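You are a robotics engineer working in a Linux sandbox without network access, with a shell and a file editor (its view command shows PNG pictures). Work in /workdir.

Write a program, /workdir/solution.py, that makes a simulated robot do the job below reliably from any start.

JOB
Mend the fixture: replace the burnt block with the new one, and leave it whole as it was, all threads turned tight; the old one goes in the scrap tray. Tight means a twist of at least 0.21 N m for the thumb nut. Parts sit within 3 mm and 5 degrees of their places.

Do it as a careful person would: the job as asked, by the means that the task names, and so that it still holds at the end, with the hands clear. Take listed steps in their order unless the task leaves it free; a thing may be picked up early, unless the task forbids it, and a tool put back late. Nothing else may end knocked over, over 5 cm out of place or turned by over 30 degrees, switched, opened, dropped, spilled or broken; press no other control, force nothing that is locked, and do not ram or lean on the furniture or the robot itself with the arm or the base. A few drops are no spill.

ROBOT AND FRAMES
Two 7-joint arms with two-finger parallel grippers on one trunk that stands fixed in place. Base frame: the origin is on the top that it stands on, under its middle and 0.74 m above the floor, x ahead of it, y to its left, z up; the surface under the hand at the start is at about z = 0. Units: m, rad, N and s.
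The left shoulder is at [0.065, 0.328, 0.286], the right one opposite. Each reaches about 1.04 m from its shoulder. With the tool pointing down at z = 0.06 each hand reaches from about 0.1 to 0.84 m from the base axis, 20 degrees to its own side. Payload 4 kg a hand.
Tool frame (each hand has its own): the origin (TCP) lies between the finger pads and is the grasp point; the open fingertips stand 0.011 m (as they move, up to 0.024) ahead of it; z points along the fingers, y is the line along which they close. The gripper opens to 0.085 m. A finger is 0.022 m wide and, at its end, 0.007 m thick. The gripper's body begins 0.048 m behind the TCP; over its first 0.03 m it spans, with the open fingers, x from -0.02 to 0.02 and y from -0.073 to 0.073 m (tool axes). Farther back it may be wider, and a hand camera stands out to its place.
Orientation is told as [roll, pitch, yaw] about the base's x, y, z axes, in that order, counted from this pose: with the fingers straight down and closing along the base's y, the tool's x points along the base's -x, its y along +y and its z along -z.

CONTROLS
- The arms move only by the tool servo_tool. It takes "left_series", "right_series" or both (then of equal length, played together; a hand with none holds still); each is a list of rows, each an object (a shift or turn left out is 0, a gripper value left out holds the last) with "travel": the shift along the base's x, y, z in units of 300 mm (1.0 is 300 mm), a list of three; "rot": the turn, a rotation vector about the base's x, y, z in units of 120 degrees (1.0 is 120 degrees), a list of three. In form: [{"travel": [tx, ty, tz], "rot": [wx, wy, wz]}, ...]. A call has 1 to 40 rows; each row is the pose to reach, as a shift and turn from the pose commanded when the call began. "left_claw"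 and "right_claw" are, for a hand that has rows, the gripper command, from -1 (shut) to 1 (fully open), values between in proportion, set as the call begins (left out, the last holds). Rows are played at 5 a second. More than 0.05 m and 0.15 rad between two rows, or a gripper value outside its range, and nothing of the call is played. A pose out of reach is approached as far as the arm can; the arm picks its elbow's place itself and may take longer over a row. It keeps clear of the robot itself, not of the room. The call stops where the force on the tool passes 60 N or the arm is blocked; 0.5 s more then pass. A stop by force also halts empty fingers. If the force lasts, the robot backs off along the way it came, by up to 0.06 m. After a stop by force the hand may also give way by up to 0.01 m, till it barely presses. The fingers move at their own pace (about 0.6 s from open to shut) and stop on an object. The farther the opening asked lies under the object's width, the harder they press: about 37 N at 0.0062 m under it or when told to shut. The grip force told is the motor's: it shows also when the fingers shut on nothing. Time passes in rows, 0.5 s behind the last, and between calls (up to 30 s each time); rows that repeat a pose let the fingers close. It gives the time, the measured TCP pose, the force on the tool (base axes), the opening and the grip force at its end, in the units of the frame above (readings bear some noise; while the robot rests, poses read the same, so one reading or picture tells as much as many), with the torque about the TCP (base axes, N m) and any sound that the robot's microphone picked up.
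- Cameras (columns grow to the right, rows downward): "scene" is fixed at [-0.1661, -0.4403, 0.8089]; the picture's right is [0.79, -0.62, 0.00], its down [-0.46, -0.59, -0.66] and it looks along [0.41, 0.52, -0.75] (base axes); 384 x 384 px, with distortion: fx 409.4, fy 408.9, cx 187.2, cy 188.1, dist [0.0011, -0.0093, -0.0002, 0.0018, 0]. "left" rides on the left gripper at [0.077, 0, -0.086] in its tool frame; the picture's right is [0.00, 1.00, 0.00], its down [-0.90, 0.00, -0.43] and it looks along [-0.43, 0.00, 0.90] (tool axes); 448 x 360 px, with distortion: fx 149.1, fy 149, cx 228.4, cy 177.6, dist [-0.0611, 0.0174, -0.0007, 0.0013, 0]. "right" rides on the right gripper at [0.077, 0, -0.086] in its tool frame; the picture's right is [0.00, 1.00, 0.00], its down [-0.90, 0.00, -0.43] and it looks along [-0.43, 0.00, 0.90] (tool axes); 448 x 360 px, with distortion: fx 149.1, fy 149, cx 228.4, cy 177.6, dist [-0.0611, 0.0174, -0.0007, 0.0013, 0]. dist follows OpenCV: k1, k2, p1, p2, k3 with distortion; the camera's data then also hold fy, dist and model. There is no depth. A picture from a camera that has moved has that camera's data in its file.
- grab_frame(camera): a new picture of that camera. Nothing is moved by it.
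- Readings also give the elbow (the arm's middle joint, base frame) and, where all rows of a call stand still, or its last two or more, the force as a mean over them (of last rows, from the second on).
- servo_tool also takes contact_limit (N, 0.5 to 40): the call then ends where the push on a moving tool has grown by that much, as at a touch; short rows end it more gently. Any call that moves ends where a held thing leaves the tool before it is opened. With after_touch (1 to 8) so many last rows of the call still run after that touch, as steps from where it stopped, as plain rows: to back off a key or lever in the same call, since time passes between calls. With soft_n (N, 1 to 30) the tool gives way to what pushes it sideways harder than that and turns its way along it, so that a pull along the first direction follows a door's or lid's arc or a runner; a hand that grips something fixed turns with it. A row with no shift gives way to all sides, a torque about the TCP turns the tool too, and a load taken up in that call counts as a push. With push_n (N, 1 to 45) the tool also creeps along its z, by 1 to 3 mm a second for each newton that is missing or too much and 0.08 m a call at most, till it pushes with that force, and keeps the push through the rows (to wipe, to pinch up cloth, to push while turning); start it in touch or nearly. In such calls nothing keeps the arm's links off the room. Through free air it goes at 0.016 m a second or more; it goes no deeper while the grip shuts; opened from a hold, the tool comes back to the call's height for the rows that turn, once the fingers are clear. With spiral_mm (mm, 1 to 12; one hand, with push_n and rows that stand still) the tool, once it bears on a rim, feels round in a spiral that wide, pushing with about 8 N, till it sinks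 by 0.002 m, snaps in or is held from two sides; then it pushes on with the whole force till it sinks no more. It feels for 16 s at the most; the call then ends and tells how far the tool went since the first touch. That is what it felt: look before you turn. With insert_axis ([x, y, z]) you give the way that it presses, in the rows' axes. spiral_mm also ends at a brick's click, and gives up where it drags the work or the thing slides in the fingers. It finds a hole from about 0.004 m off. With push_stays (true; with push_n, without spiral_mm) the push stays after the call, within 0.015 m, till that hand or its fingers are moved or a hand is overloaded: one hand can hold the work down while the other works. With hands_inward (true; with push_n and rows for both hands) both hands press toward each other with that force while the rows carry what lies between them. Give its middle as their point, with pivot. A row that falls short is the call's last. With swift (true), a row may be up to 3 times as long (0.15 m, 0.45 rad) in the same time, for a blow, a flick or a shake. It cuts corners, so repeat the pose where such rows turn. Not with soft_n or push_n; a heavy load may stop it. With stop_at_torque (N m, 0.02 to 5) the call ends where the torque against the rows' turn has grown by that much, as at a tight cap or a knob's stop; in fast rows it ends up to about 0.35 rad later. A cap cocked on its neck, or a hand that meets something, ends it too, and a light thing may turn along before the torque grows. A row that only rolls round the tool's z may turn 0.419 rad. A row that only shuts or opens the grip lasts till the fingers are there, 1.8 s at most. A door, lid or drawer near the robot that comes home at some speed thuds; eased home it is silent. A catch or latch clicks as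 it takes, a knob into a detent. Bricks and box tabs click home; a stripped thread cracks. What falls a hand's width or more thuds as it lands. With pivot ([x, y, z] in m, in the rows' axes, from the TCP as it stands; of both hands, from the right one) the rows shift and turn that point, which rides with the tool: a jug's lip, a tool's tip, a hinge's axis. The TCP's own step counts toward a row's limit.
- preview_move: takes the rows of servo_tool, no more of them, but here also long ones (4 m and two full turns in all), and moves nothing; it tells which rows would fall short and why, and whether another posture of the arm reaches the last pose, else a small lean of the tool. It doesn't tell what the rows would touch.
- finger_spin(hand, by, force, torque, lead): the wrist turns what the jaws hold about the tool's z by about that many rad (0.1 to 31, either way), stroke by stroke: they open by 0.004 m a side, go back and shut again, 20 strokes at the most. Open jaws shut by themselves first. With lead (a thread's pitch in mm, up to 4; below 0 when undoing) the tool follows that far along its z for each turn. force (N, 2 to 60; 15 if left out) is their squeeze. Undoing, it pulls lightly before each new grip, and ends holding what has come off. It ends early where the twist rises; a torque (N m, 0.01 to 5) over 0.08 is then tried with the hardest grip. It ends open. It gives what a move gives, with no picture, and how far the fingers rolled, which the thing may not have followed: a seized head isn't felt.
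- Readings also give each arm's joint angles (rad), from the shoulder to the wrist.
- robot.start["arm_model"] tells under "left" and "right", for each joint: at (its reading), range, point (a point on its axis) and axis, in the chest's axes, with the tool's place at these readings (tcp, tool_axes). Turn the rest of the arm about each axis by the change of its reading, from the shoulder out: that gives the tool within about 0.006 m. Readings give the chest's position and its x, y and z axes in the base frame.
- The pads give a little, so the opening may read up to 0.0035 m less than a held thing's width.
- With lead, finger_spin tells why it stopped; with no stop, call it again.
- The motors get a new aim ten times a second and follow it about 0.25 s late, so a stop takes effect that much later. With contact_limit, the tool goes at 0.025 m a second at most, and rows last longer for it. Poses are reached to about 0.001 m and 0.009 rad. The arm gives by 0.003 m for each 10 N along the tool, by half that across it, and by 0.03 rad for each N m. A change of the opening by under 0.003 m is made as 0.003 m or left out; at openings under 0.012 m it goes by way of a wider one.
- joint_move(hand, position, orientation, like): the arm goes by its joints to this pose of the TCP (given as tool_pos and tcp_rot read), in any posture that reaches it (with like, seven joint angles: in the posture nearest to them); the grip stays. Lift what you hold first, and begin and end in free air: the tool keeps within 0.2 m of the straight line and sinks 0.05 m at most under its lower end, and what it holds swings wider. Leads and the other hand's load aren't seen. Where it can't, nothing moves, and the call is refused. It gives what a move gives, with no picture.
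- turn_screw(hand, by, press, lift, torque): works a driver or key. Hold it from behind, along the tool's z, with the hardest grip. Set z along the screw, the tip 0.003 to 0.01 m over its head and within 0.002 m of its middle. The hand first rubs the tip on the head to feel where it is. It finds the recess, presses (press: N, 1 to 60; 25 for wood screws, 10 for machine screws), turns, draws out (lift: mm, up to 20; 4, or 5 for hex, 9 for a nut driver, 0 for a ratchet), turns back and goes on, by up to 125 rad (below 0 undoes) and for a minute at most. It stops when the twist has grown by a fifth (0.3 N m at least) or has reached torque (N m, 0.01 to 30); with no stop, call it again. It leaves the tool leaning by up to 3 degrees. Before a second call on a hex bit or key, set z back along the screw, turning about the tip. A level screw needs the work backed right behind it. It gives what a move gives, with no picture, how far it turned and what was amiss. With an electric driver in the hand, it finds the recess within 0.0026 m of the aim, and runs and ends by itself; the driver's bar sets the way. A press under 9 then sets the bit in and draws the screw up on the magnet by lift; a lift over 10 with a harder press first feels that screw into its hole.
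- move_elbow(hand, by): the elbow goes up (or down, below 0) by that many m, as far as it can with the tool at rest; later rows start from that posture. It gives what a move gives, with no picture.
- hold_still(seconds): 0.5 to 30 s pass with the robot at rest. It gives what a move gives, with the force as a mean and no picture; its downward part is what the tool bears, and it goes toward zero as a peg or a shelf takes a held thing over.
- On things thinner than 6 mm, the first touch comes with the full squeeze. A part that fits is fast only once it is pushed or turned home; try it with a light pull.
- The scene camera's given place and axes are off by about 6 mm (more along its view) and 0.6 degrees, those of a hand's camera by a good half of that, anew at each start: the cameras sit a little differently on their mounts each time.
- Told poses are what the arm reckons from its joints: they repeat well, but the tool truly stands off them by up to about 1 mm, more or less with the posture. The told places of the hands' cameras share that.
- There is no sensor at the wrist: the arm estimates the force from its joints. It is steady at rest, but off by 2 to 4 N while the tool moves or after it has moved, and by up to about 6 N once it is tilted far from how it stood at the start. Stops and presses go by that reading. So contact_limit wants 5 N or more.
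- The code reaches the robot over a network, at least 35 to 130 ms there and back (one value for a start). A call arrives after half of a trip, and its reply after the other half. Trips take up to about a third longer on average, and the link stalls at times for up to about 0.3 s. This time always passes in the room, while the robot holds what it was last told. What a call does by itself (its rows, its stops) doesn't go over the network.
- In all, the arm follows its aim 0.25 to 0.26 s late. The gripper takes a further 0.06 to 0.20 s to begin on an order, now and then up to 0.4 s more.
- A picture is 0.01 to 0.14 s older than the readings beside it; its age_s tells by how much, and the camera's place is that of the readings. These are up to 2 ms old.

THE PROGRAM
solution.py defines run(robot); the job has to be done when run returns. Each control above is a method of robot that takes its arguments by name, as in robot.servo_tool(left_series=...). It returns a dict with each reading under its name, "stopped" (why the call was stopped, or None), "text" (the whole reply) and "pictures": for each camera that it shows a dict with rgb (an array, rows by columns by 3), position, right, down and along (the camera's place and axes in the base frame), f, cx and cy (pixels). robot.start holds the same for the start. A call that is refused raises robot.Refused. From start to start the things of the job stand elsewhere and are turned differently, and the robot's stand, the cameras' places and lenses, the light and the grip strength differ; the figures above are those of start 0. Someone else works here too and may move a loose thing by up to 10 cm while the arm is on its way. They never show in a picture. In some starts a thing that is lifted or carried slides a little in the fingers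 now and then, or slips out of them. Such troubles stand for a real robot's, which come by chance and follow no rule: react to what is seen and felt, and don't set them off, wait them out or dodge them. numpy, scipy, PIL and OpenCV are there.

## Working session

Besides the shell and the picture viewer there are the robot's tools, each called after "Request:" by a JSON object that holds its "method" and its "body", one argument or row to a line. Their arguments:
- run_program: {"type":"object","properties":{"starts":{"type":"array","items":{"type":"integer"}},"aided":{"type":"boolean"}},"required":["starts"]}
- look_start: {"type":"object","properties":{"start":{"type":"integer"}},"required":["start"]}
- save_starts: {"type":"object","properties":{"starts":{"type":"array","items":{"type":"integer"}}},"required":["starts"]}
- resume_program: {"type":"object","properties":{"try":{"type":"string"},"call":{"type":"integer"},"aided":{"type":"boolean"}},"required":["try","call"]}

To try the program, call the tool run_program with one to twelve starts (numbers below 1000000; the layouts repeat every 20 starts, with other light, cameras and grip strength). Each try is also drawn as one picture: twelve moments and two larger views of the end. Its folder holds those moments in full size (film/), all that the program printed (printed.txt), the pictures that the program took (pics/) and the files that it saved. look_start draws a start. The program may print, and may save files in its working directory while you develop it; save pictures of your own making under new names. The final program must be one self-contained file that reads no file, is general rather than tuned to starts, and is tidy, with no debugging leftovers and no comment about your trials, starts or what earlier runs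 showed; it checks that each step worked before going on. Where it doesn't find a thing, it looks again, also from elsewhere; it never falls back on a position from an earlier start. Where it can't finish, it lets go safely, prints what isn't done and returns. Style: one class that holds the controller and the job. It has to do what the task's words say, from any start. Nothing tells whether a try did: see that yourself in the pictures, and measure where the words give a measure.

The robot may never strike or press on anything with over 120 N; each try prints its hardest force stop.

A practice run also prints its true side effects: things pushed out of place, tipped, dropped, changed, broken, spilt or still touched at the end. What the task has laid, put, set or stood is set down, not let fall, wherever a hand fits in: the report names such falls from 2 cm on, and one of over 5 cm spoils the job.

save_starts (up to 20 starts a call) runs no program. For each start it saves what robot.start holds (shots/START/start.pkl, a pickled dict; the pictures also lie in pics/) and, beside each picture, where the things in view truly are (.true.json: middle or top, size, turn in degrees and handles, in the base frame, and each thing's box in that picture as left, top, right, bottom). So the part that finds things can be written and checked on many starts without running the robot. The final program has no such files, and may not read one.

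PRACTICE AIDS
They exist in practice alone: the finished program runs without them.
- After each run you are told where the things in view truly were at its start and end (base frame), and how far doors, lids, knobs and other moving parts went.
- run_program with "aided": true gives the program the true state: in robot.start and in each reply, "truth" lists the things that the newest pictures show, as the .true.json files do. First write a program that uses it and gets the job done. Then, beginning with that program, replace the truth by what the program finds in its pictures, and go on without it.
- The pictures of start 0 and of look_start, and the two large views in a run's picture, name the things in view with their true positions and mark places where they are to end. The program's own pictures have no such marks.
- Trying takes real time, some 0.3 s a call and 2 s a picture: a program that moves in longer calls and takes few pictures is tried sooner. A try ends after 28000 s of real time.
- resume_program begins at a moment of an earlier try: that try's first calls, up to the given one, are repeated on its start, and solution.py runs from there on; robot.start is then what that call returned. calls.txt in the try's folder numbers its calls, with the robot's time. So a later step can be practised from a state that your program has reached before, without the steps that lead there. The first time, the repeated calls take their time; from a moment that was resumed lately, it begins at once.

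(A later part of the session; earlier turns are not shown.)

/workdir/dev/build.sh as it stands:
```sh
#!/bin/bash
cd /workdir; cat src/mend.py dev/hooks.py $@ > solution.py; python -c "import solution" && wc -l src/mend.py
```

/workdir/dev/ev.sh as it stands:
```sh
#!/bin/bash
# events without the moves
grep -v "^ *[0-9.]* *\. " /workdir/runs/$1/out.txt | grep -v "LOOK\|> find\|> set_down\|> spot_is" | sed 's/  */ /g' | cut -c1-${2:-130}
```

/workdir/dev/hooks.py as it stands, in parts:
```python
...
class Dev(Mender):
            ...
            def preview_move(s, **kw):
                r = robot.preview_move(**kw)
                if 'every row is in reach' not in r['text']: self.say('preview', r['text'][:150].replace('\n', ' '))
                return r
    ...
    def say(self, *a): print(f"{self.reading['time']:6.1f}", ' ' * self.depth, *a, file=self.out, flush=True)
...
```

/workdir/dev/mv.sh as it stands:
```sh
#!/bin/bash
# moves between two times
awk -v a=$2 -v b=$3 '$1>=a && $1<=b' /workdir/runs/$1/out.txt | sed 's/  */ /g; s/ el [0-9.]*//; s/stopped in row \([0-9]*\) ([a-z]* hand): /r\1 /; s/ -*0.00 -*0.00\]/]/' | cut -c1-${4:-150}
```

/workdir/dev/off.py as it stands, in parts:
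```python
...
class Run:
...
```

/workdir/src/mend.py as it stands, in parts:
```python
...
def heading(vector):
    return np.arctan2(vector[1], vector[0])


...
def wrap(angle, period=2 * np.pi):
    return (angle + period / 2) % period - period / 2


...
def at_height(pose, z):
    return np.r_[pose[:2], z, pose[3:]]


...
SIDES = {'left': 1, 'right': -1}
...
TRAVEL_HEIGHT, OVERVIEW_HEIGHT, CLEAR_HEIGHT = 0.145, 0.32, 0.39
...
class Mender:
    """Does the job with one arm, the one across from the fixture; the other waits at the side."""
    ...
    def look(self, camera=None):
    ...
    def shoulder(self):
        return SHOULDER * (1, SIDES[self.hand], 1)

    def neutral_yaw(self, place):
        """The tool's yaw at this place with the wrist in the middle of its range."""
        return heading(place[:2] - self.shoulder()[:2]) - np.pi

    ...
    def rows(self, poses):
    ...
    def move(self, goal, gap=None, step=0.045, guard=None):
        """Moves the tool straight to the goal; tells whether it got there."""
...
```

```bash
cd /workdir && dev/ev.sh 018_start3 | tail -40; echo; dev/ev.sh 018_start12 | tail -30; echo; dev/ev.sh 018_start17 | tail -12
```

```text
 581.8 > sits_true bridge bar
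 581.8 fit bridge bar 0.91 at [206.8 129.6 98.1] moved [0.3 -1.1 0.1] E [0.9 0.6 0.2] yaw -0.1 tilt 0/0
 584.3 > sink bridge bar
 585.9 > sink bridge bar
 596.3 > bed 
 601.2 fit bridge bar 0.97 at [206.2 130.9 53.9] moved [0.6 0.6 0.0] E [0.2 -0.1 -0.1] yaw -0.1 tilt 0/0
 601.2 > put_on thumb nut
 603.2 fit thumb nut 0.95 at [279.9 -80.5 -1.9] moved [-0.1 0.1 -0.0] E [-0.1 -0.5 -2.4] yaw 0.0 tilt 0/0
 603.2 > pick thumb nut
 605.9 fit thumb nut 0.93 at [279.8 -81.0 -1.9] moved [-0.1 -0.5 0.0] E [-0.2 -1.0 -2.4] yaw 0.0 tilt 0/0
 616.2 > mount thumb nut
 619.6 > sits_true thumb nut
 619.6 fit thumb nut 0.96 at [206.0 69.1 110.3] moved [-0.6 -1.3 0.1] E [0.1 -0.9 -2.2] yaw -0.0 tilt 0/1
 622.0 > sink thumb nut
 623.6 > bed 
 628.1 fit thumb nut 0.24 at [202.9 67.1 85.9] moved [-2.5 -2.8 0.0] E [-5.1 -5.9 -0.6] yaw -0.0 tilt 0/17
 628.1 fit thumb nut 0.49 at [208.6 70.8 76.0] moved [3.1 0.7 0.0] E [0.6 -2.2 -10.5] yaw 0.0 tilt 0/17
 628.1 fit thumb nut 0.71 at [210.1 73.4 83.5] moved [4.6 3.3 0.0] E [2.1 0.4 -3.0] yaw 0.0 tilt 0/17
 628.1 fit thumb nut 0.23 at [204.5 67.5 88.5] moved [-1.0 -2.5 0.0] E [-3.5 -5.5 2.0] yaw 0.0 tilt 0/17
 628.1 > detect thumb nut
 628.1 12 fit thumb nut 0.42 at [200.7 54.7 91.2] moved [0.9 3.1 0.0] E [-4.1 -11.6 -2.8] yaw 0.0 tilt 90/17
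 628.1 12 fit thumb nut 0.38 at [179.9 19.3 15.2] moved [-3.9 -6.5 0.0] E [-30.9 -60.7 -78.8] yaw 0.0 tilt 90/17
 628.1 < detect FALSE
 630.6 fit thumb nut 0.28 at [207.2 70.7 85.9] moved [1.8 0.9 0.0] E [-0.8 -2.3 -0.6] yaw -0.0 tilt 0/17
 630.6 fit thumb nut 0.32 at [205.3 71.5 76.0] moved [-0.2 1.4 0.0] E [-2.7 -1.5 -10.5] yaw 0.0 tilt 0/17
 630.6 fit thumb nut 0.28 at [206.7 71.0 83.5] moved [1.2 0.9 0.0] E [-1.3 -2.0 -3.0] yaw 0.0 tilt 0/17
 630.6 fit thumb nut 0.24 at [207.2 68.1 88.5] moved [1.7 -2.0 -0.0] E [-0.8 -4.9 2.0] yaw 0.0 tilt 0/17
 630.6 > detect thumb nut
 630.6 < detect FALSE
 630.6 > overview 
 639.3 fit thumb nut 0.52 at [208.6 73.0 85.9] moved [3.2 3.1 0.0] E [0.6 -0.0 -0.6] yaw -0.0 tilt 0/17
 639.3 fit thumb nut 0.32 at [209.4 70.5 76.0] moved [3.9 0.4 0.0] E [1.4 -2.5 -10.5] yaw 0.0 tilt 0/17
 639.3 fit thumb nut 0.44 at [209.8 73.0 83.5] moved [4.3 3.0 0.0] E [1.8 0.0 -3.0] yaw 0.0 tilt 0/17
 639.3 fit thumb nut 0.58 at [206.4 73.2 88.5] moved [0.9 3.1 0.0] E [-1.6 0.2 2.0] yaw 0.0 tilt 0/17
 639.3 > detect thumb nut
 639.3 6 fit thumb nut 0.63 at [258.1 73.6 15.2] moved [-6.6 -8.4 -0.0] E [57.5 -0.6 -78.8] yaw -0.0 tilt 90/17
 639.3 6 fit thumb nut 0.60 at [272.9 71.2 15.2] moved [-6.8 -10.8 -0.0] E [57.5 -0.7 -78.8] yaw 0.0 tilt 90/17
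 639.3 > pick thumb nut
 639.3 > withdraw 
 641.2 END real 888

 656.2 > sink bridge bar
 665.7 > bed 
 669.3 fit bridge bar 0.97 at [106.9 131.3 53.8] moved [1.2 1.4 0.0] E [0.9 0.3 -0.2] yaw -0.4 tilt 0/0
 669.3 > put_on thumb nut
 671.1 fit thumb nut 0.94 at [-48.8 210.1 -0.3] moved [-0.1 -0.2 -0.0] E [1.2 0.1 -0.8] yaw 0.0 tilt 0/0
 671.1 > pick thumb nut
 673.6 fit thumb nut 0.95 at [-49.1 210.2 -0.3] moved [-0.2 0.1 -0.0] E [0.9 0.2 -0.8] yaw 0.0 tilt 0/0
 683.8 > mount thumb nut
 686.6 > sits_true thumb nut
 686.6 fit thumb nut 0.96 at [107.2 71.3 111.0] moved [0.2 -0.8 -0.0] E [1.1 0.3 0.5] yaw 0.0 tilt 0/0
 689.0 > sink thumb nut
 705.0 > bed 
 708.4 fit thumb nut 0.95 at [106.3 70.4 83.1] moved [1.1 1.4 -0.0] E [1.3 0.4 -0.4] yaw 0.0 tilt 0/0
 708.4 > screw_on thumb nut
 791.6 SPIN 5.742 the twist at the wrist rose to the torque asked for [0.105, 0.07, 0.1013] 
 825.3 SPIN 0.035 the twist at the wrist rose to the torque asked for [0.1053, 0.0704, 0.1009] 
 839.0 fit thumb nut 0.97 at [106.1 70.1 76.0] moved [-0.2 -0.3 -0.0] E [1.1 0.1 0.5] yaw -0.0 tilt 0/0
 839.0 > put_on thumb nut
 840.8 fit thumb nut 0.92 at [1.0 159.5 -0.9] moved [0.0 -0.3 -0.0] E [1.0 -0.5 -1.4] yaw 0.0 tilt 0/0
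 840.8 > pick thumb nut
 843.3 fit thumb nut 0.95 at [1.0 159.5 -0.9] moved [0.0 0.1 0.0] E [1.0 -0.4 -1.4] yaw 0.0 tilt 0/0
 853.0 > mount thumb nut
 855.4 > sits_true thumb nut
 855.4 fit thumb nut 0.84 at [106.8 190.3 111.1] moved [-0.4 -1.7 0.1] E [0.8 0.3 -0.4] yaw 0.0 tilt 0/0
 857.8 > sink thumb nut
 880.5 > bed 
 883.6 fit thumb nut 0.89 at [106.4 190.4 82.6] moved [1.2 0.6 -0.0] E [1.4 0.4 -0.9] yaw 0.0 tilt 0/0
 883.6 > screw_on thumb nut
 884.8 > withdraw 
 886.4 END real 1213

 55.3 fit thumb nut 0.92 at [194.5 -170.0 76.0] moved [-0.0 -0.0 -0.0] E [-0.5 0.0 0.5] yaw -0.0 tilt 0/0
 55.3 > pick thumb nut
 55.3 > unscrew thumb nut
 158.7 > comes_loose 
 161.8 > lay_aside thumb nut
 171.7 fit thumb nut 0.89 at [299.2 -220.0 -0.5] moved [-0.8 -0.4 0.0] E [-0.8 0.0 -1.0] yaw -0.0 tilt 0/0
 171.7 > take_off thumb nut
 174.4 fit thumb nut 0.90 at [194.5 -290.2 76.0] moved [0.5 -0.3 -0.0] E [-0.5 -0.2 0.5] yaw -0.0 tilt 0/0
 174.4 > pick thumb nut
 174.4 > unscrew thumb nut
 176.2 > withdraw 
 177.9 END real 226
```

```bash
cd /workdir && dev/mv.sh 018_start17 171 180 330; echo; dev/mv.sh 018_start12 853 890 230; echo;  dev/mv.sh 018_start3 603 629 230; cat runs/018_start17/printed.txt
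```

```text
 171.7 . 6 to [300.4 -219.9 145.0] [-2.89] err [0.6 0.2 -0.1] [5 2 3] F [-1 -0 -0] gap [43.9] q7 -1.035 
 171.7 > find thumb nut
 171.7 LOOK 14
 171.7 fit thumb nut 0.89 at [299.2 -220.0 -0.5] moved [-0.8 -0.4 0.0] E [-0.8 0.0 -1.0] yaw -0.0 tilt 0/0
 171.7 > take_off thumb nut
 171.7 > find thumb nut
 174.4 . 9 to [194.0 -289.9 145.0] [-3.87] err [-0.1 -0.2 -0.4] [1 1 -3] F [1 0 -0] gap [43.9] q7 -0.38 
 174.4 LOOK 15
 174.4 fit thumb nut 0.90 at [194.5 -290.2 76.0] moved [0.5 -0.3 -0.0] E [-0.5 -0.2 0.5] yaw -0.0 tilt 0/0
 174.4 > pick thumb nut
 174.4 > unscrew thumb nut
 176.2 . 9 to [194.0 -289.9 145.0] [-6.86] err [0.8 0.2 -0.1] [1568 1 -3] F [0 0 0] gap [40.8] q7 0.59 STOP None ['left hand out of reach, approached as far as the arm can: row 4 (row 4: the arm would meet the other arm; short by 0.0 m and 0.07 rad)']
 176.2 > withdraw 
 177.9 . 5 to [194.8 -289.7 320.0] [-5.30] err [-0.7 -0.1 0.8] [5 -1 3] F [0 1 0] gap [40.8] q7 0.702 
 177.9 END real 226

 853.0 . 14 to [1.0 159.6 145.0] [-1.64] err [-0.3 0.3 0.4] [2 2 -2] F [-1 0 -0] gap [27.6] q7 -0.435 
 853.0 > mount thumb nut
 854.5 . 4 to [106.2 190.0 145.0] [-1.85] err [-0.1 -0.0 -0.1] [2 -2 2] F [-1 0 -0] gap [27.6] q7 -0.389 
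 855.4 . 2 to [106.2 190.0 135.8] [-1.85] err [-0.3 0.1 0.5] [2 -2 2] F [-0 -0 0] gap [27.6] q7 -0.393 
 855.4 > sits_true thumb nut
 855.4 LOOK 63
 855.4 fit thumb nut 0.84 at [106.8 190.3 111.1] moved [-0.4 -1.7 0.1] E [0.8 0.3 -0.4] yaw 0.0 tilt 0/0
 856.9 . 4 to [106.6 191.2 121.8] [-1.85] err [-0.2 -0.6 -0.1] [2 -2 2] F [0 0 -0] gap [27.6] q7 -0.398 
 857.8 . 2 to [106.6 191.2 121.8] [-1.85] err [0.6 0.6 -0.2] [2 -2 2] F [-0 0 0] gap [27.6] q7 -0.396 
 857.8 > sink thumb nut
 859.4 . 5 to [106.6 191.2 110.8] [-1.85] err [0.5 0.6 1.8] [2 7 -1] F [-1 -1 4] gap [27.6] q7 -0.407 
 865.1 . 26 to [106.6 191.2 110.2] [-1.85] err [0.2 0.9 2.3] [2 7 -1] F [-2 -1 6] gap [27.6] q7 -0.407 
 866.1 . 2 to [106.6 191.2 110.8] [-1.85] err [0.2 0.9 1.8] [2 7 -1] F [-2 -1 4] gap [27.6] q7 -0.407 
 871.9 . 26 to [106.6 191.2 110.2] [-1.85] err [1.3 0.8 2.3] [2 6 -3] F [-0 -2 4] gap [27.6] q7 -0.407 
 872.8 . 2 to [106.6 191.2 110.8] [-1.85] err [0.8 0.8 1.7] [2 6 -3] F [-0 -1 3] gap [27.6] q7 -0.407 
 878.6 . 26 to [106.6 191.2 110.1] [-1.85] err [-0.7 -0.7 0.3] [6 -1 -1] F [-3 -1 1] gap [27.6] q7 -0.405 
 879.5 . 2 to [105.9 190.5 110.1] [-1.85] err [-0.1 0.2 -0.1] [4 1 -1] F [-3 -0 1] gap [27.6] q7 -0.407 
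 880.5 . 2 to [105.9 190.5 110.8] [-1.85] err [-0.2 0.2 -0.1] [4 3 -2] F [-2 1 0] gap [27.6] q7 -0.408 
 880.5 > bed 
 881.5 . 2 to [105.9 190.5 106.8] [-1.85] err [-0.5 0.2 1.1] [4 1 -1] F [-2 -2 4] gap [27.6] q7 -0.408 
 882.4 . 1 to [105.9 190.5 107.4] [-1.85] err [0.0 0.6 0.1] [4 1 -1] F [-1 0 0] gap [44.1] q7 -0.408 
 883.6 . 3 to [105.9 190.5 145.0] [-1.85] err [-0.2 0.8 0.5] [4 1 -1] F [0 -0 0] gap [44.1] q7 -0.391 
 883.6 > find thumb nut
 883.6 LOOK 64
 883.6 fit thumb nut 0.89 at [106.4 190.4 82.6] moved [1.2 0.6 -0.0] E [1.4 0.4 -0.9] yaw 0.0 tilt 0/0
 883.6 > screw_on thumb nut
 884.8 . 20 to [106.3 190.3 145.0] [0.71] err [-0.1 1.1 0.2] [-2216 5 0] F [-1 -1 0] gap [44.1] q7 -0.105 STOP None ['right hand out of reach, approached as far as the arm can: row 3 (row 3: the arm would meet the other arm; short
 884.8 > withdraw 
 886.4 . 5 to [106.2 191.4 320.0] [-1.51] err [-0.2 -0.4 0.8] [-0 2 0] F [-0 -1 1] gap [44.1] q7 -0.028 
 886.4 END real 1213

 603.2 . 6 to [280.0 -80.6 145.0] [-1.99] err [-0.4 -0.2 0.2] [0 2 -3] F [-1 2 1] gap [40.0] q7 -0.677 
 603.2 LOOK 57
 603.2 fit thumb nut 0.95 at [279.9 -80.5 -1.9] moved [-0.1 0.1 -0.0] E [-0.1 -0.5 -2.4] yaw 0.0 tilt 0/0
 603.2 > pick thumb nut
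 604.5 . 2 to [279.9 -80.5 145.0] [-1.99] err [-0.3 -0.4 0.1] [2 1 -3] F [-1 2 1] gap [44.0] q7 -0.675 
 605.9 . 4 to [279.9 -80.5 53.6] [-1.99] err [-0.6 -0.3 0.0] [2 -1 -2] F [-1 0 0] gap [44.0] q7 -0.869 
 605.9 LOOK 58
 605.9 fit thumb nut 0.93 at [279.8 -81.0 -1.9] moved [-0.1 -0.5 0.0] E [-0.2 -1.0 -2.4] yaw 0.0 tilt 0/0
 607.0 . 2 to [279.8 -81.0 53.6] [-1.99] err [-0.4 0.3 0.2] [2 1 -3] F [-1 0 0] gap [44.0] q7 -0.869 
 609.0 . 6 to [279.8 -81.0 23.6] [-1.99] err [0.4 0.0 0.1] [2 1 -3] F [0 1 2] gap [44.0] q7 -0.939 
 610.6 . 1 to [279.8 -81.0 23.6] [-1.99] err [0.4 0.0 0.1] [2 0 0] F [-1 0 2] gap [27.5] q7 -0.937 
 616.2 . 14 to [279.8 -81.0 145.0] [-1.99] err [-0.5 0.2 -0.1] [2 1 -3] F [1 0 -2] gap [27.5] q7 -0.67 
 616.2 > mount thumb nut
 618.6 . 5 to [205.6 70.3 145.0] [-2.14] err [0.3 -0.1 -0.1] [3 -3 -2] F [-0 -0 -0] gap [27.5] q7 -1.004 
 619.6 . 2 to [205.6 70.3 136.1] [-2.14] err [0.1 -0.9 -0.3] [3 -2 -1] F [-0 -1 2] gap [27.5] q7 -1.014 
 619.6 > sits_true thumb nut
 619.6 LOOK 59
 619.6 fit thumb nut 0.96 at [206.0 69.1 110.3] moved [-0.6 -1.3 0.1] E [0.1 -0.9 -2.2] yaw -0.0 tilt 0/1
 621.0 . 4 to [206.1 71.1 122.1] [-2.14] err [0.6 -0.4 -0.4] [3 -2 -1] F [-1 1 1] gap [27.5] q7 -1.028 
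 622.0 . 2 to [206.1 71.1 122.1] [-2.14] err [0.4 -0.4 0.8] [3 -3 -2] F [-1 1 0] gap [27.5] q7 -1.028 
 622.0 > sink thumb nut
 623.6 . 5 to [206.1 71.1 111.1] [-2.14] err [-0.0 -0.2 0.4] [3 -3 -2] F [-0 0 3] gap [27.5] q7 -1.049 
 623.6 > bed 
 624.7 . 2 to [206.1 71.1 107.1] [-2.14] err [-0.2 -0.3 4.4] [3 -2 -1] F [-0 -0 3] gap [27.5] q7 -1.049 STOP r2 the force on the tool changed by as much as was asked; the commanded pose now lies on the row's line, as far along as 
 625.7 . 2 to [205.9 70.8 109.1] [-2.13] err [0.1 0.1 2.4] [0 -1 -1] F [-0 -1 7] gap [27.5] q7 -1.049 
 626.9 . 1 to [205.9 70.8 111.0] [-2.13] err [0.2 0.2 0.3] [0 -1 -1] F [-0 0 1] gap [44.0] q7 -1.049 
 628.1 . 3 to [205.9 70.8 145.0] [-2.13] err [0.1 0.0 0.1] [0 -1 -1] F [-1 -0 -1] gap [44.0] q7 -0.998 
 628.1 > find thumb nut
 628.1 LOOK 60
 628.1 fit thumb nut 0.24 at [202.9 67.1 85.9] moved [-2.5 -2.8 0.0] E [-5.1 -5.9 -0.6] yaw -0.0 tilt 0/17
 628.1 fit thumb nut 0.49 at [208.6 70.8 76.0] moved [3.1 0.7 0.0] E [0.6 -2.2 -10.5] yaw 0.0 tilt 0/17
 628.1 fit thumb nut 0.71 at [210.1 73.4 83.5] moved [4.6 3.3 0.0] E [2.1 0.4 -3.0] yaw 0.0 tilt 0/17
 628.1 fit thumb nut 0.23 at [204.5 67.5 88.5] moved [-1.0 -2.5 0.0] E [-3.5 -5.5 2.0] yaw 0.0 tilt 0/17
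 628.1 > detect thumb nut
 628.1 12 fit thumb nut 0.42 at [200.7 54.7 91.2] moved [0.9 3.1 0.0] E [-4.1 -11.6 -2.8] yaw 0.0 tilt 90/17
 628.1 12 fit thumb nut 0.38 at [179.9 19.3 15.2] moved [-3.9 -6.5 0.0] E [-30.9 -60.7 -78.8] yaw 0.0 tilt 90/17
 628.1 < detect FALSE
Stopped: the fingers cannot get round a thumb nut. Not done: take off a thumb nut; take off a bridge bar; take off a sleeve; take off a sleeve; take off a nest plate; put the burnt block in the tray; fit a new block; fit a nest plate; fit a sleeve; fit a sleeve; fit a bridge bar; fit a thumb nut; fit a thumb nut; check the finished job
```

```bash
cd /workdir && cat > /tmp/a.py <<'E'
import sys; sys.path.insert(0,'/workdir/dev')
from off import *
for name,idx in (('018_start12',[60,61,62,63,64]),('018_start3',[57,58,59])):
    R=Run(name)
    for i in idx:
        l=R.L[i]
        print(name,i,l['time'],'aim',l['aim'][:3]*1000,'tool',l['tool'][:3,3]*1000,'z',l['tool'][:3,2]*1000, [ (p[1][:3,3]*1000) for p in l['parts'] if p[3]])
    print(l['error'][:3,3]*1000, cv2.Rodrigues(l['error'][:3,:3])[0].ravel()*1000)
E
python /tmp/a.py; dev/mv.sh 018_start12 838 853 200; grep FIXTURE runs/018_*/out.txt
```

```text
018_start12 60 839.0 aim [105.3  70.4 145. ] tool [106.26  71.44 145.77] z [   0.86    5.74 -999.98] []
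018_start12 61 840.8 aim [  0.93 159.77 145.  ] tool [  1.01 160.37 145.21] z [   2.77    3.61 -999.99] []
018_start12 62 843.3 aim [  0.95 159.49  54.56] tool [  1.49 160.23  54.87] z [   1.82    4.2  -999.99] []
018_start12 63 855.4 aim [106.24 190.02 135.81] tool [107.17 191.63 136.34] z [  -2.34    5.62 -999.98] [array([ 0.23,  0.01, 25.31])]
018_start12 64 883.6 aim [105.9 190.5 145. ] tool [106.65 192.63 145.56] z [   2.36    8.17 -999.96] []
[ 2.49  3.83 -6.12] [-0.66  1.31  2.65]
018_start3 57 603.2 aim [280.03 -80.59 145.  ] tool [280.44 -79.73 144.83] z [   -0.54     1.31 -1000.  ] []
018_start3 58 605.9 aim [279.91 -80.52  53.57] tool [280.08 -79.75  53.71] z [   -0.78     0.17 -1000.  ] []
018_start3 59 619.6 aim [205.59  70.28 136.09] tool [206.74  70.58 135.73] z [  -0.5    -4.8  -999.99] [array([-0.17, -0.02, 25.59])]
[0.64 3.6  0.81] [ 1.03 -3.67  1.2 ]
 839.0 . 3 to [105.3 70.4 145.0] [-1.87] err [-0.1 -0.2 0.2] [0 2 -1] F [-1 -0 -0] gap [42.8] q7 -0.405 
 839.0 LOOK 60
 839.0 fit thumb nut 0.97 at [106.1 70.1 76.0] moved [-0.2 -0.3 -0.0] E [1.1 0.1 0.5] yaw -0.0 tilt 0/0
 839.0 > put_on thumb nut
 839.0 > find thumb nut
 840.8 . 5 to [0.9 159.8 145.0] [-1.64] err [-0.8 -0.5 0.0] [2 2 -2] F [-0 -0 -1] gap [42.8] q7 -0.44 
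 840.8 LOOK 61
 840.8 fit thumb nut 0.92 at [1.0 159.5 -0.9] moved [0.0 -0.3 -0.0] E [1.0 -0.5 -1.4] yaw 0.0 tilt 0/0
 840.8 > pick thumb nut
 842.0 . 2 to [1.0 159.5 145.0] [-1.64] err [-0.3 -0.4 0.5] [2 2 -2] F [-0 -0 -0] gap [42.8] q7 -0.44 
 843.3 . 4 to [1.0 159.5 54.6] [-1.64] err [-0.4 -0.5 0.3] [2 2 -2] F [-0 0 1] gap [42.8] q7 -0.496 
 843.3 LOOK 62
 843.3 fit thumb nut 0.95 at [1.0 159.5 -0.9] moved [0.0 0.1 0.0] E [1.0 -0.4 -1.4] yaw 0.0 tilt 0/0
 844.5 . 2 to [1.0 159.6 54.6] [-1.64] err [-0.4 -0.6 0.4] [2 2 -2] F [-0 0 1] gap [42.8] q7 -0.496 
 846.5 . 6 to [1.0 159.6 24.6] [-1.64] err [0.1 -0.4 -0.3] [2 2 -2] F [-0 1 0] gap [42.8] q7 -0.513 
 847.5 . 1 to [1.0 159.6 24.6] [-1.64] err [0.2 -0.3 -0.2] [2 2 -2] F [-0 1 0] gap [27.6] q7 -0.513 
 853.0 . 14 to [1.0 159.6 145.0] [-1.64] err [-0.3 0.3 0.4] [2 2 -2] F [-1 0 -0] gap [27.6] q7 -0.435 
 853.0 > mount thumb nut
runs/018_start0/out.txt:  41.0  FIXTURE [203.9 129.5] 89.99 cam [2.5 -0.1 -1.8] [0.09 0.31 -0.08] E [-1.1 -0.5 0.0] yaw -0.0 tilt 0/0
runs/018_start12/out.txt:  38.0  FIXTURE [106.3 130.3] 89.99 cam [2.5 3.8 -6.1] [-0.04 0.07 0.15] E [1.3 0.3 0.0] yaw -0.0 tilt 0/0
runs/018_start17/out.txt:  39.4  FIXTURE [194.3 -229.9] 89.77 cam [1.0 -2.7 -1.3] [-0.08 -0.10 0.36] E [-0.7 0.1 0.0] yaw -0.2 tilt 0/0
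runs/018_start3/out.txt:  41.5  FIXTURE [205.6 130.1] 89.95 cam [0.6 3.6 0.8] [0.06 -0.21 0.07] E [0.6 0.1 0.0] yaw -0.1 tilt 0/0
```

```bash
cd /workdir && ls runs/018_start12 runs/018_start12/film; grep -h "out of reach" runs/018_*/out.txt | cut -c1-300 | head -20
```

```text
runs/018_start12:
calls.txt
film
film.png
looks.pkl
out.txt
pics
printed.txt
solution.py

runs/018_start12/film:
00_0s.png
01_34s.png
02_70s.png
03_109s.png
04_154s.png
05_221s.png
06_281s.png
07_391s.png
08_537s.png
09_665s.png
10_783s.png
11_886s.png
  37.2  . 7 to [106.3 190.4 135.0] [-1.65 0.00 0.00] err [-0.3 0.8 0.4] [757 -0 2] F [0 0 -0] gap [85.1] q7 0.637 el 0.61 STOP None ['right hand out of reach, approached as far as the arm can: row 4 (row 4: the arm would meet the other arm; short by 0.0 m and 0.07 rad)']
  38.0  . 22 to [106.3 190.4 135.0] [-3.75 0.00 0.00] err [-0.1 0.4 -0.5] [2862 -1 2] F [-0 0 0] gap [85.1] q7 0.641 el 0.61 STOP None ['right hand out of reach, approached as far as the arm can: row 1 (row 1: the arm would meet the other arm; short by 0.0 m and 0.14 rad)']
  39.0    . 6 to [106.2 190.8 320.0] [-0.89 -0.00 0.00] err [0.0 0.0 -185.5] [0 0 0] F [-0 0 0] gap [85.1] q7 0.641 el 0.61 STOP None ['right hand out of reach, approached as far as the arm can: row 1 (row 1: the arm would meet the other arm; short by 0.037 m and 0.0 rad)']
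  58.8     . 13 to [106.3 190.3 102.4] [0.71 0.00 0.00] err [-1.2 0.4 -0.5] [-2205 3 -5] F [-4 -0 1] gap [29.6] q7 -0.527 el 0.52 STOP None ["right hand out of reach, approached as far as the arm can: row 7 (row 7: the arm would meet the robot's body; short by 0.0 m and 0.244 rad)"]
  68.2     . 13 to [106.3 190.3 103.4] [0.71 0.00 0.00] err [-1.2 1.4 -0.8] [-2176 2 4] F [-5 6 1] gap [27.6] q7 -0.532 el 0.5 STOP None ['right hand out of reach, approached as far as the arm can: row 7 (row 7: the arm would meet the other arm; short by 0.0 m and 0.209 rad)']
  78.5     . 13 to [106.3 190.3 104.3] [0.71 0.00 0.00] err [-1.5 2.8 0.4] [-2129 15 7] F [-8 11 0] gap [27.6] q7 -0.555 el 0.47 STOP None ['right hand out of reach, approached as far as the arm can: row 7 (row 7: the arm would meet the other arm; short by 0.0 m and 0.157 rad)', 'the left upper arm 
 202.6     . 13 to [106.3 190.3 110.0] [0.71 0.00 0.00] err [-0.7 -0.0 -0.3] [-2222 0 -2] F [-1 2 1] gap [27.6] q7 -0.433 el 0.55 STOP None ['right hand out of reach, approached as far as the arm can: row 7 (row 7: the arm would meet the other arm; short by 0.0 m and 0.262 rad)']
 884.8    . 20 to [106.3 190.3 145.0] [0.71 0.00 0.00] err [-0.1 1.1 0.2] [-2216 5 0] F [-1 -1 0] gap [44.1] q7 -0.105 el 0.61 STOP None ['right hand out of reach, approached as far as the arm can: row 3 (row 3: the arm would meet the other arm; short by 0.0 m and 0.07 rad)']
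  30.2  . 3 to [194.3 -290.0 135.0] [-6.61 0.00 0.00] err [-0.4 15.5 16.3] [-21 1 -3] F [-2 -0 1] gap [85.3] q7 1.689 el 0.49 STOP None ['left hand out of reach, approached as far as the arm can: row 2 (row 2: the arm would meet the other arm; short by 0.022 m and 0.017 rad)']
  31.0  . 17 to [194.3 -290.0 135.0] [-4.51 0.00 0.00] err [-0.0 15.6 16.1] [-2112 -1 -2] F [-2 0 0] gap [85.3] q7 1.682 el 0.49 STOP None ['left hand out of reach, approached as far as the arm can: row 1 (row 1: the arm would meet the other arm; short by 0.001 m and 0.122 rad)']
  31.8  . 32 to [194.3 -290.0 135.0] [-2.41 0.00 0.00] err [-0.0 15.6 16.1] [-4212 -1 -2] F [-1 0 0] gap [85.3] q7 1.682 el 0.49 STOP None ['left hand out of reach, approached as far as the arm can: row 1 (row 1: the arm would meet the other arm; short by 0.001 m and 0.14 rad)']
  32.6  . 32 to [194.2 -170.0 135.0] [-2.36 0.00 0.00] err [0.1 -104.4 15.9] [-4252 1 -3] F [-1 0 0] gap [85.3] q7 1.674 el 0.49 STOP None ['left hand out of reach, approached as far as the arm can: row 1 (row 1: the arm would meet the other arm; short by 0.003 m and 0.122 rad)']
 176.2     . 9 to [194.0 -289.9 145.0] [-6.86 0.00 0.00] err [0.8 0.2 -0.1] [1568 1 -3] F [0 0 0] gap [40.8] q7 0.59 el 0.53 STOP None ['left hand out of reach, approached as far as the arm can: row 4 (row 4: the arm would meet the other arm; short by 0.0 m and 0.07 rad)']
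```

```bash
cd /workdir && cat > /tmp/a.py <<'E'
import sys,re; sys.path.insert(0,'/workdir/dev')
from off import *
for name in ('018_start12','018_start17'):
    R=Run(name); last=None; out=[]
    s=pickle.load(open(f'/workdir/shots/{R.start%20}/start.pkl','rb'))
    m=Mender(Record(start=s)); print({h:(b[:3,3]*1000) for h,b in m.brackets.items()}, s['right_tool_pos'], s['pictures']['right']['position'], s['right_tcp_rot'])
    for line in open(f'/workdir/runs/{name}/out.txt'):
        g=re.search(r'\. \d+ to \[(.*?)\] \[(.*?)\] err \[(.*?)\] \[(.*?)\]',line)
        if g:
            a=[np.array(x.split(),float) for x in g.groups()]; last=np.r_[(a[0]+a[2])/1000,a[1]+a[3]/1000]
        g=re.search(r'LOOK (\d+)',line)
        if g:
            l=R.L[int(g.group(1))]
            if l['tool'] is None: continue
            d=l['tool'][:3,3]-last[:3]
            if int(g.group(1))%3==0 or int(g.group(1))<14: print(g.group(1),l['cam'],last[:3]*1000,round(last[3],2),'base',d*1000,'tool',d@l['tool'][:3,:3]*1000)
E
python /tmp/a.py; grep "upper arm" runs/018_*/out.txt | cut -c1-600
```

```text
{'left': array([ 76.8,   0.5, -86.6]), 'right': array([ 76.  ,   0.12, -85.2 ])} [0.3761, -0.0077, 0.3223] [ 0.3  -0.01  0.41] [0.0, 0.0, -0.001]
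0 right [ 250.5 -240.1  390.3] -3.14 base [ 1.94  0.63 -0.05] tool [ 1.94 -0.63  0.05]
1 left [249.4 240.7 389.8] -3.14 base [ 0.62  1.11 -0.38] tool [ 0.61 -1.11  0.38]
3 right [105.3 130.3 320. ] -1.66 base [ 0.47  1.42 -0.11] tool [1.45 0.34 0.11]
4 right [103.3 131.1 199.4] -1.65 base [0.83 1.37 0.33] tool [ 1.44  0.7  -0.33]
5 right [103.9 131.1 200. ] 0.55 base [ 0.49 -0.31  0.44] tool [-0.26 -0.52 -0.44]
6 right [103.4 131.1 200.2] -3.85 base [ 2.01 -0.34 -0.01] tool [ 1.74 -1.07  0.02]
7 right [107.   69.9 135. ] -3.77 base [2.03 0.19 0.45] tool [ 1.52 -1.36 -0.45]
8 right [107.   70.6 135. ] -1.67 base [ 0.72  1.24 -0.05] tool [1.31 0.59 0.06]
9 right [107.1  70.6 134.8] 0.43 base [-0.12 -0.13  0.3 ] tool [ 0.16 -0.07 -0.3 ]
10 right [105.9 190.5 134.7] 0.45 base [ 0.13 -0.23  0.37] tool [-0.02 -0.26 -0.37]
11 right [240.2  99.2 320.6] -1.96 base [ 1.19  1.36 -0.19] tool [1.72 0.58 0.19]
12 right [300.  -81.2 320.9] -1.73 base [1.02 1.44 0.06] tool [ 1.59  0.77 -0.06]
13 right [ 399.9 -101.1  320.2] -3.14 base [2.34 0.69 0.15] tool [ 2.34 -0.71 -0.15]
15 right [122.1 201.3 144. ] -2.48 base [1.53 1.05 0.29] tool [ 1.86  0.11 -0.24]
18 right [105.7  70.1 145.3] -1.75 base [1.22 1.37 0.03] tool [ 1.57  0.95 -0.03]
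21 right [106.6 130.1 144.9] -1.19 base [-0.05  1.08  0.17] tool [ 1.02  0.36 -0.17]
24 right [106.8 190.2 144.9] -0.42 base [-0.25  0.39  0.35] tool [ 0.39  0.25 -0.36]
27 right [106.4  70.2 145. ] -1.61 base [0.72 1.29 0.01] tool [ 1.32  0.67 -0.01]
30 right [106.7 130.2 145.3] -2.0 base [1.07 1.32 0.12] tool [ 1.65  0.41 -0.12]
33 right [106.3 130.3 144.7] -3.01 base [ 1.81  0.71 -0.02] tool [ 1.89 -0.48  0.02]
36 right [142.9 -21.5 144.9] -1.31 base [0.47 1.17 0.22] tool [ 1.01  0.76 -0.22]
39 right [105.7 131.4 145.3] -1.57 base [0.6  1.26 0.38] tool [ 1.26  0.6  -0.38]
42 right [105.8 129.4 130.8] -1.57 base [0.85 0.97 0.27] tool [ 0.98  0.85 -0.27]
45 right [-98.3 190.   69.8] -1.18 base [0.54 0.94 0.23] tool [ 0.66  0.86 -0.23]
48 right [-100.   240.4  145. ] -1.2 base [1.   1.32 0.04] tool [ 0.87  1.41 -0.05]
51 right [106.4 190.3 145.4] 0.01 base [0.07 0.22 0.01] tool [-0.07  0.22 -0.01]
54 right [106.2 130.6 132.3] -1.56 base [0.72 1.14 0.1 ] tool [ 1.14  0.72 -0.09]
57 right [-48.8 210.6  55.3] -1.27 base [ 0.62  1.03 -0.03] tool [0.8  0.89 0.03]
60 right [105.2  70.2 145.2] -1.87 base [1.06 1.24 0.57] tool [ 1.5   0.65 -0.56]
63 right [105.9 190.1 136.3] -1.85 base [1.27 1.53 0.04] tool [ 1.82  0.81 -0.03]
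{'left': array([ 77.6,   0. , -86.3]), 'right': array([ 77.6,   0.3, -85.7])} [0.3912, -0.6038, 0.3453] [ 0.31 -0.6   0.43] [0.0, 0.0, 0.0]
0 left [249.6 240.2 389.6] -3.14 base [-1.73 -0.4   0.62] tool [-1.73  0.41 -0.62]
1 right [ 249.8 -239.5  390. ] -3.14 base [-1.5   0.79  0.14] tool [-1.5  -0.79 -0.13]
3 left [ 192.5 -232.7  319.7] -4.49 base [-0.95  1.02  0.31] tool [-1.21  0.7  -0.31]
4 left [ 194.9 -227.6  200.2] -4.48 base [-0.67  1.02  0.21] tool [-1.14  0.43 -0.21]
5 left [ 194.6 -228.1  199.9] -2.28 base [-1.27 -0.89  0.45] tool [-1.5  -0.38 -0.44]
6 left [ 194.9 -228.4  199.8] -6.68 base [-0.05 -0.42 -0.13] tool [-0.12 -0.41  0.13]
7 left [ 194.2 -169.6  135.1] -4.46 base [-0.76  0.76  0.25] tool [-0.93  0.54 -0.26]
8 left [ 193.9 -169.6  135.3] -6.56 base [ 0.42 -0.47 -0.06] tool [-0.53 -0.34  0.06]
9 left [239.8 -99.6 320.5] -4.32 base [-0.95  0.54  0.1 ] tool [-0.86  0.67 -0.1 ]
10 left [299.8  80.8 320. ] -4.55 base [-0.67  0.61  0.29] tool [-0.71  0.56 -0.29]
11 left [400.2 100.4 320. ] -3.14 base [-1.66  0.07  0.65] tool [-1.66 -0.07 -0.65]
12 left [ 194.4 -169.1  144.5] -3.86 base [-1.06  0.46  0.45] tool [-1.1   0.35 -0.45]
13 left [ 300.2 -219.5  144.1] -2.89 base [-1.65 -0.59  0.43] tool [-1.74  0.15 -0.42]
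15 left [ 193.9 -290.1  144.6] -3.87 base [-1.02  0.35 -0.14] tool [-1.    0.42  0.14]
runs/018_start12/out.txt:  78.5     . 13 to [106.3 190.3 104.3] [0.71 0.00 0.00] err [-1.5 2.8 0.4] [-2129 15 7] F [-8 11 0] gap [27.6] q7 -0.555 el 0.47 STOP None ['right hand out of reach, approached as far as the arm can: row 7 (row 7: the arm would meet the other arm; short by 0.0 m and 0.157 rad)', 'the left upper arm leant on something, up to 6 N']
runs/018_start12/out.txt:  90.6     . 13 to [106.3 190.3 105.3] [0.71 0.00 0.00] err [-1.8 -1.5 1.0] [3 30 -2] F [-10 9 0] gap [27.6] q7 1.463 el 0.41  ['the left upper arm leant on something, up to 15 N']
runs/018_start12/out.txt: 102.9     . 13 to [106.3 190.3 106.2] [0.71 0.00 0.00] err [-0.8 -0.3 1.2] [3 28 -4] F [-8 8 -2] gap [27.6] q7 1.609 el 0.5  ['the left upper arm leant on something, up to 15 N']
runs/018_start12/out.txt: 115.2     . 13 to [106.3 190.3 107.1] [0.71 0.00 0.00] err [-2.8 -2.2 1.3] [2 30 -2] F [-9 4 -1] gap [27.6] q7 1.606 el 0.5  ['the left upper arm leant on something, up to 28 N']
runs/018_start12/out.txt: 127.1     . 13 to [106.3 190.3 108.1] [0.71 0.00 0.00] err [-1.9 -1.8 1.5] [3 28 0] F [-10 3 2] gap [27.6] q7 1.614 el 0.51  ['the left upper arm leant on something, up to 19 N']
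runs/018_start12/out.txt: 138.7     . 13 to [106.3 190.3 109.0] [0.71 0.00 0.00] err [-2.7 -2.2 1.7] [4 26 -1] F [-10 4 0] gap [27.6] q7 1.632 el 0.51  ['the left upper arm leant on something, up to 34 N']
runs/018_start12/out.txt: 150.8     . 13 to [106.3 190.3 109.9] [0.71 0.00 0.00] err [-2.0 -2.0 0.7] [1 28 -4] F [-10 5 1] gap [27.6] q7 1.627 el 0.51  ['the left upper arm leant on something, up to 19 N']
runs/018_start12/out.txt: 164.7     . 13 to [106.3 190.3 110.0] [0.71 0.00 0.00] err [-1.9 -1.9 1.1] [6 30 -2] F [-10 5 0] gap [27.6] q7 1.628 el 0.51  ['the left upper arm leant on something, up to 19 N']
runs/018_start12/out.txt: 178.7     . 13 to [106.3 190.3 110.0] [0.71 0.00 0.00] err [-2.9 -2.8 1.9] [4 26 -3] F [-10 2 0] gap [27.6] q7 1.628 el 0.51  ['the left upper arm leant on something, up to 21 N']
```

View /workdir/runs/018_start12/film.png

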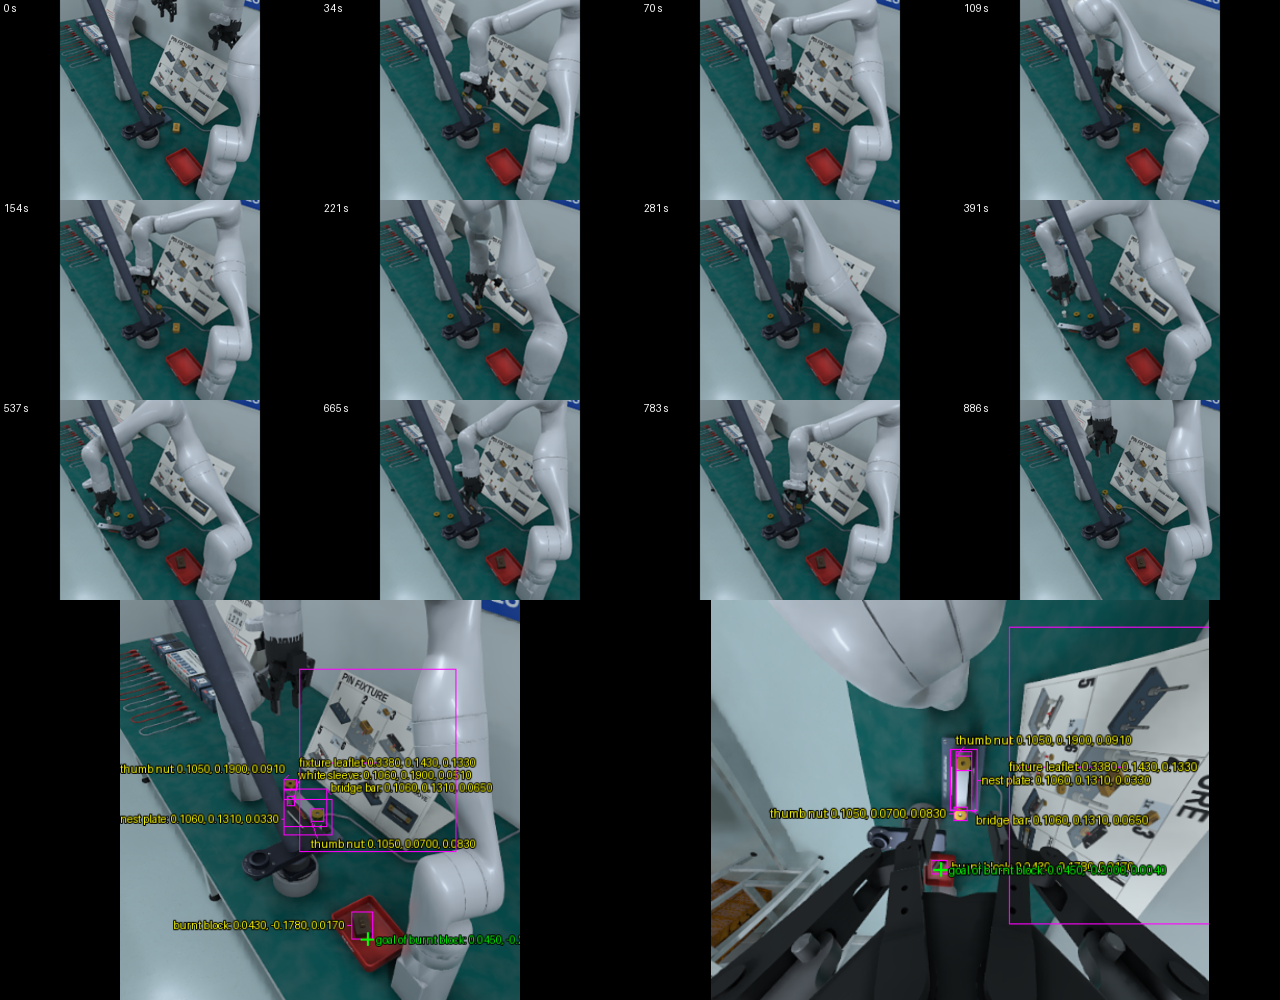

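```bash
cd /workdir && cat > /tmp/a.py <<'E'
import sys,re,json,glob; sys.path.insert(0,'/workdir/dev')
from off import *
for n in range(20):
    s=pickle.load(open(f'/workdir/shots/{n}/start.pkl','rb'))
    T={}
    for f in glob.glob(f'/workdir/shots/{n}/**/*.true.json',recursive=True):
        d=json.load(open(f)); d=d if isinstance(d,list) else d.get('things',d)
        for t in d:
            T[(t['name'],tuple(np.round(t.get('centre',t.get('top',[0,0,0])),3)))]=t
    nuts=[k[1] for k in T if k[0]=='thumb nut']
    new=[k[1] for k in T if k[0]=='new block']; tray=[k[1] for k in T if k[0]=='scrap tray']
    print(n,[ (int(p[0]*1000),int(p[1]*1000), int(np.hypot(p[0]-.065,abs(p[1])-.328)*1000)) for p in nuts],'new',[(int(p[0]*1000),int(p[1]*1000),int(np.hypot(p[0]-.065,abs(p[1])-.328)*1000)) for p in new],'tray',[(int(p[0]*1000),int(p[1]*1000)) for p in tray])
for h in SIDES:
    for j in s['arm_model'][h]['joints'] if isinstance(s['arm_model'][h],dict) and 'joints' in s['arm_model'][h] else [s['arm_model'][h]]: print(h,j)
E
python /tmp/a.py
```

```text
0 [(205, 190, 196), (205, 70, 293)] new [(192, -17, 335)] tray [(145, -200), (145, -200)]
1 [(205, 290, 145), (205, 170, 211)] new [(68, 102, 226)] tray [(145, -100), (145, -100)]
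2 [(205, 190, 196), (205, 70, 293)] new [(71, 93, 235)] tray [(137, -80), (137, -80)]
3 [(205, 190, 196), (205, 70, 293)] new [(56, 165, 163)] tray [(154, -57), (154, -57)]
4 [(205, 190, 196), (205, 70, 293)] new [(213, -49, 315)] tray [(145, -200), (145, -200)]
5 [(155, 190, 164), (155, 70, 273)] new [(236, 169, 233)] tray [(189, -132), (189, -132)]
6 [(205, 190, 196), (205, 70, 293)] new [(73, 92, 236)] tray [(145, -200)]
7 [(205, 190, 196), (205, 70, 293)] new [(111, 202, 134)] tray [(145, -200)]
8 [(205, 190, 196), (205, 70, 293)] new [(245, -15, 361)] tray [(145, -200), (145, -200)]
9 [(205, 190, 196), (205, 70, 293)] new [(73, 101, 227)] tray [(260, -77), (260, -77)]
10 [(205, 290, 145), (205, 170, 211)] new [(80, 118, 210)] tray [(232, -53), (232, -53)]
11 [(155, 190, 164), (155, 70, 273)] new [(57, 74, 254)] tray [(217, -137), (217, -137)]
12 [(105, 190, 143), (105, 70, 261)] new [(141, -22, 315)] tray [(45, -200)]
13 [(155, 240, 125), (155, 120, 226)] new [(201, 25, 332)] tray [(95, -150)]
14 [(205, 190, 196), (205, 70, 293)] new [(175, -83, 268)] tray [(145, -200)]
15 [(205, 140, 234), (205, 20, 338)] new [(305, 113, 322)] tray [(243, -159), (243, -159)]
16 [(205, 190, 196), (205, 70, 293)] new [(268, -123, 288)] tray [(145, -200), (145, -200)]
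17 [(195, -290, 135), (195, -170, 204)] new [(282, -93, 319)] tray [(255, 100), (255, 100)]
18 [(205, 290, 145), (205, 170, 211)] new [(239, 74, 307)] tray [(145, -100), (145, -100)]
19 [(205, 190, 196), (205, 70, 293)] new [(125, 227, 117)] tray [(207, -156), (207, -156)]
left {'at': [0.47176, 0.23492, 1.10584, 1.53851, -0.20996, 1.49679, -2.5028], 'range': [[-3.05433, 3.05433], [-2.19911, 2.19911], [-3.05433, 3.05433], [0.03491, 2.53073], [-3.05433, 3.05433], [-2.04204, 2.04204], [-3.05433, 3.05433]], 'point': [[0.06, 0.33, -0.1283], [0.0624, 0.3348, 0.0], [0.109, 0.3182, 0.2046], [0.1562, 0.2909, 0.4079], [0.3268, 0.4097, 0.3914], [0.4117, 0.4725, 0.3837], [0.412, 0.4725, 0.2162]], 'axis': [[0.0, 0.0, -1.0], [0.4545, 0.8908, 0.0], [0.2073, -0.1058, 0.9725], [-0.5705, 0.7945, 0.208], [0.801, 0.5943, -0.0729], [-0.5958, 0.8031, 0.0002], [0.0007, 0.0008, -1.0]], 'slides': [False, False, False, False, False, False, False], 'tcp': [0.4121, 0.4726, 0.0742], 'tool_axes': [[-1.0, 0.0005, -0.0007], [0.0005, 1.0, 0.0008], [0.0007, 0.0008, -1.0]]}
right {'at': [0.84998, 0.37018, 0.04102, 1.27584, -0.01344, 1.49505, 2.33124], 'range': [[-3.05433, 3.05433], [-2.19911, 2.19911], [-3.05433, 3.05433], [0.03491, 2.53073], [-3.05433, 3.05433], [-2.04204, 2.04204], [-3.05433, 3.05433]], 'point': [[0.06, -0.33, -0.1283], [0.064, -0.3335, 0.0], [0.1191, -0.2806, 0.1962], [0.1647, -0.219, 0.3922], [0.3033, -0.064, 0.3765], [0.376, 0.0127, 0.3685], [0.3761, 0.0127, 0.2011]], 'axis': [[0.0, 0.0, 1.0], [-0.7512, 0.6601, 0.0], [-0.2388, -0.2718, -0.9322], [-0.7253, 0.6883, -0.0149], [-0.6872, -0.7226, 0.0749], [-0.7247, 0.6891, -0.0015], [-0.0016, 0.0005, 1.0]], 'slides': [False, False, False, False, False, False, False], 'tcp': [0.3763, 0.0126, 0.059], 'tool_axes': [[-1.0, -0.0002, -0.0016],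 [-0.0002, 1.0, -0.0005], [0.0016, -0.0005, -1.0]]}
```

```bash
cd /workdir && cat > dev/x_park.py <<'E'


def run(robot):
    d = Dev(robot)
    for hand in SIDES:
        d.hand = hand; d.move(at_height(d.aim, CLEAR_HEIGHT))
    for hand in sorted(SIDES, key=lambda hand: d.aims[hand][1] * SIDES[hand]):
        d.hand = hand
        d.move(np.array([0.25, 0.24 * SIDES[hand], CLEAR_HEIGHT, -np.pi, 0, 0]))
    for n, park in enumerate([(0.25, 0.62, 0.42), (0.1, 0.85, 0.42), (0.4, 0.7, 0.42)]):
        d.hand = 'left'
        d.move(np.r_[park, d.neutral_yaw(np.array(park)), 0, 0])
        r = d.reading
        d.say('PARK', park, r['left_elbow'], r['left_joint angles'])
        d.look(); d.look('scene')
        d.hand = 'right'
        safe = np.array([0.22, 0.08, 0.2])
        d.move(np.r_[safe, d.neutral_yaw(safe), 0, 0])
        for stud in ([0.155, 0.24], [0.105, 0.19], [0.205, 0.29], [0.125, 0.227]):
            line = ''
            for tw in np.arange(-28, 29, 2) / 10:
                z = 0.1024 if stud[0] != 0.125 else 0.03
                pose = np.r_[stud, z, d.neutral_yaw(np.array(stud)) + tw, 0, 0]
                a = np.r_[safe, d.neutral_yaw(safe) + tw, 0, 0]
                path = [*np.linspace(d.aim, a, 4)[1:], *np.linspace(a, at_height(pose, 0.145), 5)[1:], pose]
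                t = robot.preview_move(**d.rows(path))['text']
                line += '.' if 'every row is in reach' in t else 'A' if 'other arm' in t else 'B' if 'body' in t else 'x'
            d.say('SCAN', stud, line, 'column at twist', round(wrap(heading(np.array([0.06, 0.33]) - stud) - heading(np.array(stud) - d.shoulder()[:2])), 2))
        d.move(np.array([0.25, -0.1, CLEAR_HEIGHT, -np.pi, 0, 0]))
    pickle.dump(d.looks, open('looks.pkl', 'wb'))
E
dev/build.sh dev/x_park.py
```

```text
1171 src/mend.py
```

Request:
{"method": "run_program", "body": {
  "starts": [13],
  "aided": true
}}

```text
start 13: the program ran to its end; ended at 93 s after 367 calls; force stops 0; side effects: none; picture: runs/019_start13/film.png
truly, at the start (base frame, m): new block middle [0.201, 0.025, 0.013], turned 158.0 degrees; nest plate middle [0.155, 0.18, 0.033], turned -90.0 degrees; bridge bar middle [0.155, 0.18, 0.065], turned -90.0 degrees; white sleeve middle [0.155, 0.24, 0.051], turned -90.0 degrees; white sleeve middle [0.155, 0.12, 0.051], turned -90.0 degrees; thumb nut middle [0.155, 0.24, 0.083], turned -90.0 degrees; thumb nut middle [0.155, 0.12, 0.083], turned -90.0 degrees; scrap tray top [0.095, -0.15, 0.004], turned -93.0 degrees; fixture leaflet middle [0.438, 0.185, 0.133], turned -86.0 degrees
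truly, at the end (base frame, m): new block middle [0.201, 0.025, 0.013], turned 158.0 degrees; nest plate middle [0.155, 0.18, 0.033], turned -90.0 degrees; bridge bar middle [0.155, 0.18, 0.065], turned -90.0 degrees; white sleeve middle [0.155, 0.12, 0.051], turned -90.0 degrees; thumb nut middle [0.155, 0.24, 0.083], turned -90.0 degrees; thumb nut middle [0.155, 0.12, 0.083], turned -90.0 degrees; scrap tray top [0.095, -0.15, 0.004], turned -93.0 degrees; scrap tray middle [0.095, -0.15, 0.014], turned -93.0 degrees
```

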